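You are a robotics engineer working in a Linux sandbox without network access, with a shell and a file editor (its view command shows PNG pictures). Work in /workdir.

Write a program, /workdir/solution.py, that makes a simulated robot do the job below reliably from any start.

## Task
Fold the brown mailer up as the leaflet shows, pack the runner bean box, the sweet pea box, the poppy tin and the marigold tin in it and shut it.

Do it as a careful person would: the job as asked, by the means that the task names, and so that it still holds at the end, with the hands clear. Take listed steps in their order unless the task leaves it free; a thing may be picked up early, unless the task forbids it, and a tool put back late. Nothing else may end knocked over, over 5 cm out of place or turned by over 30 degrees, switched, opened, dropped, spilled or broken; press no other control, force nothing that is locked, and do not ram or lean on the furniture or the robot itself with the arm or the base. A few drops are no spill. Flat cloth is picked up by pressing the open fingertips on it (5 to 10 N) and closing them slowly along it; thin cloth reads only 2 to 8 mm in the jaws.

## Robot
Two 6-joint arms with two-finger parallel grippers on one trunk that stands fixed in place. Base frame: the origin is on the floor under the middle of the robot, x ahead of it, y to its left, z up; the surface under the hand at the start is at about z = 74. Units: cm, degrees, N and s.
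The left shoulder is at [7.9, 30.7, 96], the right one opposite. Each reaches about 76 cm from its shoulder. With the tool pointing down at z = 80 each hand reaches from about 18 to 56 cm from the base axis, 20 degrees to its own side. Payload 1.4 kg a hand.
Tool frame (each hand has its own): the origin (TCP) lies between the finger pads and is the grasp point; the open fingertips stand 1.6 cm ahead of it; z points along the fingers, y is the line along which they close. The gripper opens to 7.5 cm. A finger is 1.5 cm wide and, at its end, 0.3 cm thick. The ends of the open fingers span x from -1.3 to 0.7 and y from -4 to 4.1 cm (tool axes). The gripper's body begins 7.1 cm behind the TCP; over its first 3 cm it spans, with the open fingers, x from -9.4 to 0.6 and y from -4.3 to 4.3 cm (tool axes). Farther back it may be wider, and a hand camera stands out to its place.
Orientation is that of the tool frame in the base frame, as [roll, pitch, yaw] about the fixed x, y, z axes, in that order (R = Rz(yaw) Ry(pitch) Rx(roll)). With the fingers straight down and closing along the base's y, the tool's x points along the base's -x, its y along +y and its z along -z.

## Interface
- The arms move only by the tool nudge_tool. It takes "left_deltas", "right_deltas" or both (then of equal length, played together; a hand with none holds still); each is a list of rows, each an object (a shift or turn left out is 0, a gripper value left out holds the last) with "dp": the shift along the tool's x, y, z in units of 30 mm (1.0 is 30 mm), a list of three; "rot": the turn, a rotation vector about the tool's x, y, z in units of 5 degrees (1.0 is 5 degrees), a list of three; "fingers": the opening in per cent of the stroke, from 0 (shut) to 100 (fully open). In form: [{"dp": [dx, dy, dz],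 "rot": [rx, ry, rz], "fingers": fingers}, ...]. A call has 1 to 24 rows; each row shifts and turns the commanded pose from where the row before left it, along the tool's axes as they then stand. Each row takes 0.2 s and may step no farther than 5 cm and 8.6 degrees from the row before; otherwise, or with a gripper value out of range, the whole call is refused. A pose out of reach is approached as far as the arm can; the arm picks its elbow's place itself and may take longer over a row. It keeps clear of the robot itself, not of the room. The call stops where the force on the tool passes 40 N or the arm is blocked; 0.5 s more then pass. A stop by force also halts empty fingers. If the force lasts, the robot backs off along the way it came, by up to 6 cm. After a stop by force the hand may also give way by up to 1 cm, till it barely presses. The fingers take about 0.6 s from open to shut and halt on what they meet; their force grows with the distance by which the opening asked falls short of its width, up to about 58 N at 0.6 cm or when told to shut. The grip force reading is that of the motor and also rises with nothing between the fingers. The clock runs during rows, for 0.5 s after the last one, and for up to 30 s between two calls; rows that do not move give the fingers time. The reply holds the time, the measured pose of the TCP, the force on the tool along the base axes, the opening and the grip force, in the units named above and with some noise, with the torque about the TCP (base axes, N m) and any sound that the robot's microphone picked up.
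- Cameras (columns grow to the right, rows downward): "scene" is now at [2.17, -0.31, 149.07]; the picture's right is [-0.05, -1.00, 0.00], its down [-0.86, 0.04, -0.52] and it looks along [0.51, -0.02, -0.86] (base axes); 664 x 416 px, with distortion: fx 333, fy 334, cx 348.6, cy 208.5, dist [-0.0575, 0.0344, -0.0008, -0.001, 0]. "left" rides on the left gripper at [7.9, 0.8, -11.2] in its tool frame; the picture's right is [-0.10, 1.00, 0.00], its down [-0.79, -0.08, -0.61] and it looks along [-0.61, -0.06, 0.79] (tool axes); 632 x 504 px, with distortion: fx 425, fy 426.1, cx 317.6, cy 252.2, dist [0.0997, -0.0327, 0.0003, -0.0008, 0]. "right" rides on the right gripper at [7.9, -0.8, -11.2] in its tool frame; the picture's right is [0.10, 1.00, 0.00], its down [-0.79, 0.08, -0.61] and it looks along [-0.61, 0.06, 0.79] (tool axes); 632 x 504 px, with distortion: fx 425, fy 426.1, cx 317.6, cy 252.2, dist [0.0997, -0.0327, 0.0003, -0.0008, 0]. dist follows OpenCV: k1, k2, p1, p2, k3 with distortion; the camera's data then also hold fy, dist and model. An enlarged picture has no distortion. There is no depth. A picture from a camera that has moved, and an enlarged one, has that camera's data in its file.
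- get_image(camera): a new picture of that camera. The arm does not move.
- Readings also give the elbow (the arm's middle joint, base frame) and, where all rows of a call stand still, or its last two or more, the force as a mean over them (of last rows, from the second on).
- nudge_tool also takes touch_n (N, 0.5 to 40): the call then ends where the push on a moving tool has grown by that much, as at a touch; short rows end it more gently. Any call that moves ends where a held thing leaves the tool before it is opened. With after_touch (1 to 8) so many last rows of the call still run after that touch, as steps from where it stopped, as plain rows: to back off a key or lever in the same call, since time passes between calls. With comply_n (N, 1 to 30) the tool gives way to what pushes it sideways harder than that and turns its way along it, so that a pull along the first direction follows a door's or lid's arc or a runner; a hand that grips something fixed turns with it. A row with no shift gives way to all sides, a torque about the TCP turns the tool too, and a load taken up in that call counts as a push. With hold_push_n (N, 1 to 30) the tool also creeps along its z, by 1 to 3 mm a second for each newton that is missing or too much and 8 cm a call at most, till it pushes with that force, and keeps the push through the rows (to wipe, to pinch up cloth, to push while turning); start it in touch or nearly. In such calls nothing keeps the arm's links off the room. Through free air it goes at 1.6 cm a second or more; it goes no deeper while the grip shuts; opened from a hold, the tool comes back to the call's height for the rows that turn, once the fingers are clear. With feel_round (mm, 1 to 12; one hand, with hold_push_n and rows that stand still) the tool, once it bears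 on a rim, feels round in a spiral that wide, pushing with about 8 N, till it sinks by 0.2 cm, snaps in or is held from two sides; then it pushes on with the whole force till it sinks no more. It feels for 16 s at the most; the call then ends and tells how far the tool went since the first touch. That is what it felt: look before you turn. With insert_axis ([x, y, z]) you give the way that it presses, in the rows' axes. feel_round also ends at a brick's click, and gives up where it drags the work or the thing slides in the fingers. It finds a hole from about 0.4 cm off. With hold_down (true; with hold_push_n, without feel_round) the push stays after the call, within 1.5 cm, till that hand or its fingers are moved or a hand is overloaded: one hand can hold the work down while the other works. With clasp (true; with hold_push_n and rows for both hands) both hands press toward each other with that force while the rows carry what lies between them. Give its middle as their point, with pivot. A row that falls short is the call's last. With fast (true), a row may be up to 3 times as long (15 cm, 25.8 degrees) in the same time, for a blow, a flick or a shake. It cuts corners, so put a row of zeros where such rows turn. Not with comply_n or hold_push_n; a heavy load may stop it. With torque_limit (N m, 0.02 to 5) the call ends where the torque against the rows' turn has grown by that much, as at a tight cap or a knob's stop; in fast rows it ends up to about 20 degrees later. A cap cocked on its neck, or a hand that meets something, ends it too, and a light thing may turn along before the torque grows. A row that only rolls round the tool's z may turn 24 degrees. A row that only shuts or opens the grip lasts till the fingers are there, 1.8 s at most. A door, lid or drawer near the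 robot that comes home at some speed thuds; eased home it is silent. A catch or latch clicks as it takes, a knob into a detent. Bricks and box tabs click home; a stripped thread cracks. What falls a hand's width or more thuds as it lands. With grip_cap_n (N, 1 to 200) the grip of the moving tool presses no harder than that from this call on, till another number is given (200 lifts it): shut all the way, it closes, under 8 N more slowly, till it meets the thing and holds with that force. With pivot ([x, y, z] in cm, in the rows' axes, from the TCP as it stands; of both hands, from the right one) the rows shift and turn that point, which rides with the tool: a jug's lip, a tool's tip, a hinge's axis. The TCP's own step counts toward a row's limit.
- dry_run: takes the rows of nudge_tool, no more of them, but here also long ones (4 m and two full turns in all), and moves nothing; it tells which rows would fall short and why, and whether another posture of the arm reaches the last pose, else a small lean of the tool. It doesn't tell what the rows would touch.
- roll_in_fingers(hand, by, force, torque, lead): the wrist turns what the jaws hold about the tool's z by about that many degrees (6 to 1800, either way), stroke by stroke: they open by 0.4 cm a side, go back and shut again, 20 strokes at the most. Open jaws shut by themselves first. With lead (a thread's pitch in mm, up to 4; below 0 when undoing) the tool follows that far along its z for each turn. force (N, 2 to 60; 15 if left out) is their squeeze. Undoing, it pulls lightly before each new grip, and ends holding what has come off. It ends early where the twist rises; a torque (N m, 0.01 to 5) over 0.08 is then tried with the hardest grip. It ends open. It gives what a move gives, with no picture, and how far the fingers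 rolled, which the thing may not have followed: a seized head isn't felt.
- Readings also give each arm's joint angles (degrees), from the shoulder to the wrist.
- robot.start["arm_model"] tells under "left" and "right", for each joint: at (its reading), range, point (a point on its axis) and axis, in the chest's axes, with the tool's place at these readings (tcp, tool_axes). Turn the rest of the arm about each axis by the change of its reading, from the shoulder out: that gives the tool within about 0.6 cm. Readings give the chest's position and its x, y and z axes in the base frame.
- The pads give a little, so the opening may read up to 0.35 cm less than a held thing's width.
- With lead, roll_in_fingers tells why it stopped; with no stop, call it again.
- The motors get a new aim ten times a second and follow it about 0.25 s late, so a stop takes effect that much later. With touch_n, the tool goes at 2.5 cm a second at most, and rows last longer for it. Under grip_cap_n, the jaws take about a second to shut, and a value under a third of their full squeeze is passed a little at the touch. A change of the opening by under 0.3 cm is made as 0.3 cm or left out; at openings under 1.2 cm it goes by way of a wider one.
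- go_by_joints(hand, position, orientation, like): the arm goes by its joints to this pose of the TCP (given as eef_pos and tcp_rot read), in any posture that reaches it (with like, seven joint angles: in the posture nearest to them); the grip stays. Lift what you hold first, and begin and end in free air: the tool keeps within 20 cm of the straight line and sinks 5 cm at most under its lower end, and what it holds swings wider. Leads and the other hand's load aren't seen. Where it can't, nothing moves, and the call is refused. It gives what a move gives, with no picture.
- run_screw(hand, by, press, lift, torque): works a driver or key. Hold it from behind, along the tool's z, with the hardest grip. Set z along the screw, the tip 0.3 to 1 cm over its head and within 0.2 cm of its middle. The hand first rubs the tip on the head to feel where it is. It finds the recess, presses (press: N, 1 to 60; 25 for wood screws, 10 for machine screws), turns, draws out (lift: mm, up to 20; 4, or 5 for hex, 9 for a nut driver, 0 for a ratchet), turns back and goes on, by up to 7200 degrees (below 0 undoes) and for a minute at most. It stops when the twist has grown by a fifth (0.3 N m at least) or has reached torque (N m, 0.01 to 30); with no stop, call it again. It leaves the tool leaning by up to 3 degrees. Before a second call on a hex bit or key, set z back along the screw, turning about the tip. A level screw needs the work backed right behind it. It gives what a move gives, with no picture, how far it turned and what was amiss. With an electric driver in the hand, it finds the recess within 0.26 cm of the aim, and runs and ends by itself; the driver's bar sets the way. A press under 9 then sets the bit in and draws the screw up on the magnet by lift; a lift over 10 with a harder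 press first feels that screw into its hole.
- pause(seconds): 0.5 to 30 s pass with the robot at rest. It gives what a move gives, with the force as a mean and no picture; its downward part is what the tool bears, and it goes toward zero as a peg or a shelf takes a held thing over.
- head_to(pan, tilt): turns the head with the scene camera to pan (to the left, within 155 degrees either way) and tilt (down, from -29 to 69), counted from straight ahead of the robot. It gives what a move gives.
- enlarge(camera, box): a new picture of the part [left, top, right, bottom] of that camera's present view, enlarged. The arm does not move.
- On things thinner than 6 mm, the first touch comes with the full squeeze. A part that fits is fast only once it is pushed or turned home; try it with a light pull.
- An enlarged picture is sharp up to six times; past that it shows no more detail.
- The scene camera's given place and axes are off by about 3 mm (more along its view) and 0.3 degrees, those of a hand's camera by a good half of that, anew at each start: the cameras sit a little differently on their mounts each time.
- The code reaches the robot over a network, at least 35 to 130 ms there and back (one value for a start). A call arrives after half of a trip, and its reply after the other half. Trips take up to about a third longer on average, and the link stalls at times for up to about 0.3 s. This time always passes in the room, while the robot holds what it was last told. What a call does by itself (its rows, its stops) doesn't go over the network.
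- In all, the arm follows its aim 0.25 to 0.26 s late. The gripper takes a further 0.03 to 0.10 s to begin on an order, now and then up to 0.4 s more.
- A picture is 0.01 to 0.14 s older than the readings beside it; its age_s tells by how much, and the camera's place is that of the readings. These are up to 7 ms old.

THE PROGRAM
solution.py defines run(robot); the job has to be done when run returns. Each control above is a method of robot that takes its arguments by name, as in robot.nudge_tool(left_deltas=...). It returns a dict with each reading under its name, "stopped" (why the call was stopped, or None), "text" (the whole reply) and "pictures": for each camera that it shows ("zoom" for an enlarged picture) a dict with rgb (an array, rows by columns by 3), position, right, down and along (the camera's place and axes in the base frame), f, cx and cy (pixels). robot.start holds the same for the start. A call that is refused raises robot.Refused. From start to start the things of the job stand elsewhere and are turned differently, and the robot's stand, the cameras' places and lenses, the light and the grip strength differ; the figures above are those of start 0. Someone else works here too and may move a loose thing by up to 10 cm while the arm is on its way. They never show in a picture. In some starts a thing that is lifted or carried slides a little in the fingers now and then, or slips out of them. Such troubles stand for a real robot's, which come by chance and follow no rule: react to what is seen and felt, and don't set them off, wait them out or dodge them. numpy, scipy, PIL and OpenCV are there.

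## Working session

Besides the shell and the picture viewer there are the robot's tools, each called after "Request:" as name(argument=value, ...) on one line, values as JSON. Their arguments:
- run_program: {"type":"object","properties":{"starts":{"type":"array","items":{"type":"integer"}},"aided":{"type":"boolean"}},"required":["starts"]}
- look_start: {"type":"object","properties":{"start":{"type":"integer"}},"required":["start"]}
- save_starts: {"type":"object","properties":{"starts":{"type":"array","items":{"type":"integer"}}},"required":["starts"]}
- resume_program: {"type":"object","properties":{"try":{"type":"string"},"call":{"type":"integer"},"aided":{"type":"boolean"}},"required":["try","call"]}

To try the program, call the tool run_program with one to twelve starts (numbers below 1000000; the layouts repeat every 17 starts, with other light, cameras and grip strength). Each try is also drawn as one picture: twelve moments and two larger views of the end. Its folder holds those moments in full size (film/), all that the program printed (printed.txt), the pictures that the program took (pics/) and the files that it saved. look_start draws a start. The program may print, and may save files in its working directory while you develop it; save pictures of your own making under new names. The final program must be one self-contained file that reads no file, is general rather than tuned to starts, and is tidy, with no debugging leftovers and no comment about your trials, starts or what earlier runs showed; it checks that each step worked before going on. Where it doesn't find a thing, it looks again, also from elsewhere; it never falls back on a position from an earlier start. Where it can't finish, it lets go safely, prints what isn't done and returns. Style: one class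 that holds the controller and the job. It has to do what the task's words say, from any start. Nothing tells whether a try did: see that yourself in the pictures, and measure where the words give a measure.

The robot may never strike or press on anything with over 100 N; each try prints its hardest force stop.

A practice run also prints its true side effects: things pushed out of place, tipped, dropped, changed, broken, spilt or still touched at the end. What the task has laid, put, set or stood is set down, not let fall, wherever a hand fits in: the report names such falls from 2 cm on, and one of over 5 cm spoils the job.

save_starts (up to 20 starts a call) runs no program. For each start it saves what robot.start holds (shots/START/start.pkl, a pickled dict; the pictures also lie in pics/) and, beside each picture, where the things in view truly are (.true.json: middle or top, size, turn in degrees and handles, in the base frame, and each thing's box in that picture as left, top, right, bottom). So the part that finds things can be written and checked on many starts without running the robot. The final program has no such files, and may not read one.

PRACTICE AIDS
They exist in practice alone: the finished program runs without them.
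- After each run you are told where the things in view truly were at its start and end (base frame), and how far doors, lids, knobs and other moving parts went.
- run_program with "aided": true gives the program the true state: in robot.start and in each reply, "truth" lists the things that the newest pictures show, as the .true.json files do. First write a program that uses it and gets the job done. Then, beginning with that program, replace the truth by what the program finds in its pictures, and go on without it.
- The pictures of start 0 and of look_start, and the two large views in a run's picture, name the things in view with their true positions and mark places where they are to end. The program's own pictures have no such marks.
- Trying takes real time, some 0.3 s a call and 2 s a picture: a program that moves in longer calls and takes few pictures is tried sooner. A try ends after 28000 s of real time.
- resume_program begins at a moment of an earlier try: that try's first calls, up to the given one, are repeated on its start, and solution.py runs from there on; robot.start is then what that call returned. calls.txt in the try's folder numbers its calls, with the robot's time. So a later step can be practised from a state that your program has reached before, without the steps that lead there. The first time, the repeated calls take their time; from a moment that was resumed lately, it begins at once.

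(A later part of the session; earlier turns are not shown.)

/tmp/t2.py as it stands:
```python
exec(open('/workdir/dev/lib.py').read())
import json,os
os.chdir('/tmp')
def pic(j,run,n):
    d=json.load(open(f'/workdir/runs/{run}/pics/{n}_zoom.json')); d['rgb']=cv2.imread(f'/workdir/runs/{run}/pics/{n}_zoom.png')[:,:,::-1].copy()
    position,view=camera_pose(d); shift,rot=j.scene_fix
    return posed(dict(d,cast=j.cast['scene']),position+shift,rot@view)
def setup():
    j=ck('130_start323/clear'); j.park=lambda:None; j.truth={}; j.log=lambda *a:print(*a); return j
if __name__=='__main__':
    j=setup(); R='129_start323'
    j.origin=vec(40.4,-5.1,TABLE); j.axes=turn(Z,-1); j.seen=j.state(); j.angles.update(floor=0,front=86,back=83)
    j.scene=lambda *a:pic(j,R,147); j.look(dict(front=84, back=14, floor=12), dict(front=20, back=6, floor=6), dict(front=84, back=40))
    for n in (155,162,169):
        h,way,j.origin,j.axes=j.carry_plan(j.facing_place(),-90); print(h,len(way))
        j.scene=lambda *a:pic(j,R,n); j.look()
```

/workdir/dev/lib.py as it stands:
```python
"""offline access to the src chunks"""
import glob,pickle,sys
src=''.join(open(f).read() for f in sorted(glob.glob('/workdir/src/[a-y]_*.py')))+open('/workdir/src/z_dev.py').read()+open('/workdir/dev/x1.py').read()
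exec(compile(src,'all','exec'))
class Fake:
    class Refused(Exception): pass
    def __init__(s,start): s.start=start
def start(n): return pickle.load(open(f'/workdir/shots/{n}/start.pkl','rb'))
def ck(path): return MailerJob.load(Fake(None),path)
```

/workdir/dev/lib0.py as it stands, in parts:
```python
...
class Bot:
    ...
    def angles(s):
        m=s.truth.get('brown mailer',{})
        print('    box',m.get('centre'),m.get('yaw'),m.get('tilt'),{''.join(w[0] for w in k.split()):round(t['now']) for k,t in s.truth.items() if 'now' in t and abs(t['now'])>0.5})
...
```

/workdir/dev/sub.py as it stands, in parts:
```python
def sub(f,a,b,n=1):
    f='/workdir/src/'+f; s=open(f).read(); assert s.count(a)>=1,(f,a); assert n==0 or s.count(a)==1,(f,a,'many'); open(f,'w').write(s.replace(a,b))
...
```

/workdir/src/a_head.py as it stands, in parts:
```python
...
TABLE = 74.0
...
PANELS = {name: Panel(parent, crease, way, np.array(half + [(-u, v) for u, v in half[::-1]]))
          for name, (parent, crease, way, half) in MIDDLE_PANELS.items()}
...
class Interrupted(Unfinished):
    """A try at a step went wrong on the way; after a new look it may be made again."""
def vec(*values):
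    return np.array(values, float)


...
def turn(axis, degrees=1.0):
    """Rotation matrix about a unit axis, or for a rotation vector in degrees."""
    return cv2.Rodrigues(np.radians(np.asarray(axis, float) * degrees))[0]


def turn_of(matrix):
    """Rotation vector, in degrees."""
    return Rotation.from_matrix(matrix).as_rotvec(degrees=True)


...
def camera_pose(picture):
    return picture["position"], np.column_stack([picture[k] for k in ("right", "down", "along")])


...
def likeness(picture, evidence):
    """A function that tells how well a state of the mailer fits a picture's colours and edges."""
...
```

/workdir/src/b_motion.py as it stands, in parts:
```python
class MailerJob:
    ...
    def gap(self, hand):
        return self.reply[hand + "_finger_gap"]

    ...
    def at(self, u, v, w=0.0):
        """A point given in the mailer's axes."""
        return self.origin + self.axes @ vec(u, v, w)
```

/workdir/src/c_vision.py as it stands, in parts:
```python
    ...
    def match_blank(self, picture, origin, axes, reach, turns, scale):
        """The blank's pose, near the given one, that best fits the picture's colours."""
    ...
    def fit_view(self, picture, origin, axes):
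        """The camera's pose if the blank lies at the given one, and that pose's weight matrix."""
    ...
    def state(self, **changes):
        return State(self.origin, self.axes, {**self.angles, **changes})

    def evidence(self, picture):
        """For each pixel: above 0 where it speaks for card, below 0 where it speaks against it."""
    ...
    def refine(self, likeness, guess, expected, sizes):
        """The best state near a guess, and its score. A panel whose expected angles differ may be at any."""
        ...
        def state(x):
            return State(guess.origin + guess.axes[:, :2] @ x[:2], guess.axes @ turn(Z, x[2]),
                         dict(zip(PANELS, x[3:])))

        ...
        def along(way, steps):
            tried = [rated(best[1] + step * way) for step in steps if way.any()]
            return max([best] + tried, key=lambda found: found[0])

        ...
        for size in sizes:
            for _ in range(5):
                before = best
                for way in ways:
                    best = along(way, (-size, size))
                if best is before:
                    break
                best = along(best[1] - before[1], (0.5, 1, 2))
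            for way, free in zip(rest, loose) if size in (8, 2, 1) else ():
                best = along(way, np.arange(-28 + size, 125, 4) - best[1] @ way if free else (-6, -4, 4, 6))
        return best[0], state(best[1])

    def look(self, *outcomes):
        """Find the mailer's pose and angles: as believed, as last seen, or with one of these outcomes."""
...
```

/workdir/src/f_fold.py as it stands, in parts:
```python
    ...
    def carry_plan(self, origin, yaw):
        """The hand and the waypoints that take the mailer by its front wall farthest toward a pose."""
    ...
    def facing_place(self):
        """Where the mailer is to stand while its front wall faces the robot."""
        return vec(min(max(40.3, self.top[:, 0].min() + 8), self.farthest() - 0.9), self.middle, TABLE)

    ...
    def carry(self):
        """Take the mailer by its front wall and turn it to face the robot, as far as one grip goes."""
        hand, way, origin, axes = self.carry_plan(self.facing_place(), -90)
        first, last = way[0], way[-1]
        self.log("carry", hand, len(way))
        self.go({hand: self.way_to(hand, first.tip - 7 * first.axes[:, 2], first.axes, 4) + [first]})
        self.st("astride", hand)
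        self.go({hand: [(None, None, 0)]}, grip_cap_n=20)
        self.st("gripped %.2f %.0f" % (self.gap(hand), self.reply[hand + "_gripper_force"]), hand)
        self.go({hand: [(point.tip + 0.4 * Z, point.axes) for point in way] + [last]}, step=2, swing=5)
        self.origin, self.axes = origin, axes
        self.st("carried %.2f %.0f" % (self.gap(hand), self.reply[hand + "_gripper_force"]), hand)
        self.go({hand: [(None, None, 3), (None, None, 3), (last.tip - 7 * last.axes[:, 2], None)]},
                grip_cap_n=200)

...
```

```bash
cd /workdir; cat > /tmp/t5.py <<'EOF'
__name__='x'
exec(open('/tmp/t2.py').read())
R='129_start323'
j=setup()
p=pic(j,R,119); o,a=j.match_blank(p,vec(40,-7,TABLE),np.eye(3),8,range(-20,20,3),1); o,a=j.match_blank(p,o,a,3,range(-6,7),3)
(position,view),_=j.fit_view(p,o,a); given,gv=camera_pose(p); tw=turn(Z,turn_of(gv@view.T)[2]); j.axes=tw@a; j.origin=np.r_[(given+tw@(o-position))[:2],TABLE]; j.seen=j.state()
near=-np.sign(j.axes[0,0]); u=3*near*(1 if j.origin[0]>35.5 else -1)
j.origin,j.axes=j.at(0,2),j.axes@turn(Z,1.5*u); j.angles.update(floor=0,front=86,back=83)
j.scene=lambda *a:pic(j,R,147); j.look(dict(front=84, back=14, floor=12), dict(front=20, back=6, floor=6), dict(front=84, back=40))
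h,way,j.origin,j.axes=j.carry_plan(j.facing_place(),-90)
print(j.origin,turn_of(j.axes))
j.scene=lambda *a:pic(j,R,155); j.look()
P=pic(j,R,155); sc=likeness(P,j.evidence(P))
for f in range(56,97,2): print(f, round(sc(j.state(front=f)),1), end=' | ')
print()
g=j.state(front=87); ex=np.array([[g.angles[n] for n in PANELS]])
s,st=j.refine(sc,g,ex,(2,1,0.5)); print(s,sc(st),st.origin,turn_of(st.axes),{k:round(v) for k,v in st.angles.items()})
g=j.state(); s,st=j.refine(sc,g,ex,(2,1,0.5)); print(s,sc(st),st.origin,turn_of(st.axes),{k:round(v) for k,v in st.angles.items()})
EOF
python3 /tmp/t5.py; ls runs/119_*/view*.pkl | wc -l; cat dev/evtrack.py
```

```text
LOOK1 40.8 -5.3/1 front:88 back:84 lfe:-8 lbe:-6 lt:6 rfe:-6 mis 0.000 
[40.36 -1.42 74.  ] [  0.     0.   -78.68]
LOOK2 40.4 -1.9/-78 front:65 back:84 lfe:-6 lbe:-7 rfe:-6 rbe:-6 mis 0.000 
56 824.4 | 58 836.1 | 60 844.9 | 62 852.0 | 64 858.9 | 66 859.1 | 68 856.0 | 70 852.4 | 72 850.6 | 74 850.0 | 76 850.2 | 78 850.8 | 80 854.5 | 82 861.4 | 84 865.1 | 86 863.4 | 88 857.3 | 90 849.3 | 92 845.8 | 94 843.9 | 96 843.1 | 
869.7761165167215 870.0812104470463 [40.28 -1.92 74.  ] [  0.     0.   -78.28] {'floor': 0, 'front': 86, 'back': 83, 'lid': 1, 'flap': 2, 'left front ear': -8, 'left back ear': -7, 'left wing': 3, 'left outer': 0, 'left top': 2, 'left inner': 0, 'right front ear': -9, 'right back ear': -6, 'right wing': 2, 'right outer': 0, 'right top': 0, 'right inner': 1}
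855.104007813452 859.9732730022887 [40.38 -1.9  74.  ] [  0.     0.   -78.28] {'floor': 0, 'front': 65, 'back': 84, 'lid': 0, 'flap': 3, 'left front ear': -6, 'left back ear': -7, 'left wing': 3, 'left outer': 0, 'left top': 0, 'left inner': 0, 'right front ear': -6, 'right back ear': -6, 'right wing': 2, 'right outer': 0, 'right top': 0, 'right inner': 1}
178
exec(open('/workdir/dev/sim.py').read())
import os; EO=eval(os.environ['EO'])
import time, multiprocessing as mp
ab=lambda k: ''.join(w[0] for w in k.split()) if ' ' in k else k
def one(f):
    d=pickle.load(open(f,'rb'))
    if 'angles' not in d: return None
    j=job(40,0,-90); j.top,j.leaflet,j.locked=d['top'],d['leaflet'],d['locked']
    G=[State(*g) for g in d['guesses']]
    if j.locked: G=[g._replace(angles={**g.angles,'front':89,'back':90}) for g in G]
    j.origin,j.axes,j.angles=G[0]; j.seen=G[1]; j.park=lambda:None; j.scene=lambda *a:d['pic']; j.dev_look=lambda *a:None
    outs=[{k:v for k,v in g.angles.items() if v!=G[0].angles[k]} for g in G[2:6] if np.allclose(g.origin,G[0].origin)]
    t=time.time()
    try: j.look(*outs)
    except Unfinished: return f,None
    m=d['truth']; e=j.axes.T@(j.origin-m['centre'])
    return f,(e[:2],wrap(turn_of(j.axes)[2]-m['yaw']),{k:(j.angles[k],a) for k,a in d['angles'].items()},time.time()-t)
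F=sorted(sum((glob.glob('/workdir/runs/'+g+'/view*.pkl') for g in sys.argv[1:]),[]))
with mp.Pool(2) as p: R=[r for r in p.map(one,F) if r]
bad=0; E=[]
for f,r in R:
    if r is None: print(f[14:],'LOST'); continue
    s=' '.join('%s %.0f/%.0f'%(ab(k),a,b) for k,(a,b) in r[2].items() if abs(a-b)>9)
    E+=[min(abs(a-b),20) for a,b in r[2].values()]
    if s or np.abs(r[0]).max()>.7 or abs(r[1])>2: print(f[14:-4].replace('_start','/').replace('view',''),r[0].round(1),round(r[1]),s); bad+=1
print(len(R),'bad',bad,'mean',np.mean(E),'t',np.mean([r[3] for f,r in R if r]))
```

```bash
cd /workdir; EO=0 python3 dev/evtrack.py '119_*' 2>&1 | tail -30 > /tmp/ev_before.txt; cat /tmp/ev_before.txt; cat dev/sub.py
```

```text
119/1011/06 [-0.3 -0. ] 0 rfe 99/90 rt 16/80 ri 0/99
119/1012/08 [-0.4  0.3] 0 rt 11/80 ri 0/99
119/1021/17 [ 0.1 -0.2] 0 flap 53/67
119/1022/02 [-0.8 -0.1] 0 
119/1022/06 [-0.7 -0.2] -1 rt 12/80 ri 1/99
119/1047/06 [-0.3  0. ] 0 rt 91/79
119/302/05 [ 0.3 -0.2] 0 lfe 1/27
119/302/06 [ 0.3 -0.2] 0 lfe 1/27
119/303/07 [ 0.1 -0.3] 0 rt 13/80 ri 1/99
178 bad 9 mean 1.569538926681784 t 2.7257790351181885
def sub(f,a,b,n=1):
    f='/workdir/src/'+f; s=open(f).read(); assert s.count(a)>=1,(f,a); assert n==0 or s.count(a)==1,(f,a,'many'); open(f,'w').write(s.replace(a,b))
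def between(f,a,b,new):
    f='/workdir/src/'+f; s=open(f).read(); i=s.index(a); k=s.index(b,i) if b else len(s); open(f,'w').write(s[:i]+new+s[k:])
```

```bash
cd /workdir; cat > /tmp/ed1.py <<'EOF'
exec(open('/workdir/dev/sub.py').read())
sub('c_vision.py','''            for way, free in zip(rest, loose) if size in (8, 2, 1) else ():
                best = along(way, np.arange(-28 + size, 125, 4) - best[1] @ way if free else (-6, -4, 4, 6))
''','''            for way, free, believed in zip(rest, loose, expected[0]) if size in (8, 2, 1) else ():
                now = best[1] @ way
                jumps = np.r_[now + vec(-6, -4, 4, 6), believed + vec(-4, -2, 0, 2)]
                best = along(way, (np.arange(-28 + size, 125, 4) if free else jumps) - now)
''')
sub('f_fold.py','''        self.st("gripped %.2f %.0f" % (self.gap(hand), self.reply[hand + "_gripper_force"]), hand)
''','''        self.st("gripped %.2f %.0f" % (self.gap(hand), self.reply[hand + "_gripper_force"]), hand)
        if self.gap(hand) < 0.1:
            self.angles["front"] = 86
            raise Interrupted("the front wall is not between the fingers")
''')
EOF
python3 /tmp/ed1.py; python3 /tmp/t4.py;  EO=0 python3 dev/evtrack.py '119_*' 2>&1 | tail -30; grep -h "gripped" runs/13[0-3]_*/log.txt | head
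```

```text
[40.56 -7.36 74.  ] [0.   0.   5.32]
LOOK1 40.8 -5.3/1 front:88 back:84 lfe:-8 lbe:-8 lt:6 li:6 rfe:-7 mis 0.000 
right 8 [ 6.  -5.8  3.1] [[-1.0, 0.0, 0.0], [-0.0, 1.0, 0.03], [0.0, 0.03, -1.0]]
   order [35.6 -9.6 78.4] [-174.9    1.    99. ] [ 27.5  33.6 108.4  43.2  89.3 108.5]
LOOK2 40.3 -1.9/-78 front:86 back:84 lfe:-10 lbe:-7 rfe:-9 rbe:-6 mis 0.000 
right 9 [ 3.  -5.9  3.1] [[1.0, -0.0, 0.0], [0.0, -1.0, -0.08], [-0.0, 0.08, -1.0]]
   order [34.3 -6.3 78.9] [179.   -3.9 -92.2] [ 45.5  42.5  92.2  48.9  91.9 -42.2]
LOOK3 40.7 -1.8/-78 front:86 back:82 lfe:-8 lbe:-8 rfe:-10 rbe:-7 mis 0.000 
right 9 [ 3.  -5.9  3.1] [[1.0, 0.0, 0.0], [-0.0, -1.0, -0.08], [0.0, 0.08, -1.0]]
   order [34.3 -6.3 78.9] [179.   -3.9 -92.2] [ 45.5  42.5  92.2  48.9  91.9 -42.2]
LOOK4 40.9 -1.7/-78 front:86 back:82 lfe:-10 lbe:-8 rfe:-10 rbe:-6 mis 0.000 
[[-148.  173.]
 [ -88.  118.]
 [   2.  175.]
 [ -88.   88.]
 [   2.  178.]
 [-118.  118.]]
119/1011/06 [-0.3 -0. ] 0 rfe 99/90 rt 16/80 ri 0/99
119/1012/08 [-0.4  0.3] 0 rt 11/80 ri 0/99
119/1021/17 [ 0.1 -0.2] 0 flap 53/67
119/1022/02 [-0.8 -0.1] 0 
119/1022/06 [-0.7 -0.2] -1 rt 12/80 ri 1/99
119/1047/06 [-0.3  0. ] -1 rt 100/79
119/302/05 [ 0.3 -0.2] 0 lfe 1/27
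119/302/06 [ 0.3 -0.2] 0 lfe 1/27
119/303/07 [ 0.1 -0.4] 0 rt 13/80 ri 1/99
178 bad 9 mean 1.5680272108843545 t 3.0052012660530174
[259/123] gripped 0.24 20 {bw:83 rbe:-8 rfe:-9 fw:88 lfe:-9} r(6.1 -5.9 2.9) F(1 0 -0) box -0.4 -0.6 0.2/-1
[281/129] gripped 0.26 19 {bw:82 rbe:-8 rfe:-9 fw:86 lfe:-9} r(3.1 -5.8 3.0) F(-0 1 1) box 0.2 -0.6 0.2/-0
[305/139] gripped 0.26 19 {rfe:-9 lfe:-9 fw:86 bw:82 rbe:-8} r(3.0 -5.8 3.2) F(-0 1 1) box 0.2 -0.6 0.1/0
[325/145] gripped 0.26 19 {rfe:-9 lfe:-9 fw:85 bw:81 rbe:-8} r(2.9 -5.9 3.2) F(-0 0 -1) box 0.2 -0.5 0.2/0
```

```bash
cd /workdir; cp -r src bak/src_134; python3 dev/final.py; cp solution.py bak/final_134.py; diff bak/final_129.py solution.py; cat runs/129_start326/printed.txt; grep -n -i "stop" runs/129_start326/calls.txt | head; head -5 runs/129_start326/calls.txt | cut -c1-300; ls runs/129_start326
```

```text
unused globals/methods ['run']
unused attrs set() unknown attrs set()
1968 lines; long: []
876,877c876,879
<             for way, free in zip(rest, loose) if size in (8, 2, 1) else ():
<                 best = along(way, np.arange(-28 + size, 125, 4) - best[1] @ way if free else (-6, -4, 4, 6))
---
>             for way, free, believed in zip(rest, loose, expected[0]) if size in (8, 2, 1) else ():
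>                 now = best[1] @ way
>                 jumps = np.r_[now + vec(-6, -4, 4, 6), believed + vec(-4, -2, 0, 2)]
>                 best = along(way, (np.arange(-28 + size, 125, 4) if free else jumps) - now)
1486a1489,1491
>         if self.gap(hand) < 0.1:
>             self.angles["front"] = 86
>             raise Interrupted("the front wall is not between the fingers")
The mailer is folded, packed and shut.
1 1.4 s nudge_tool
2 5.1 s nudge_tool
3 6.3 s head_to
4 6.4 s get_image
5 6.6 s get_image
calls.txt
film
film.png
pics
printed.txt
solution.py
```

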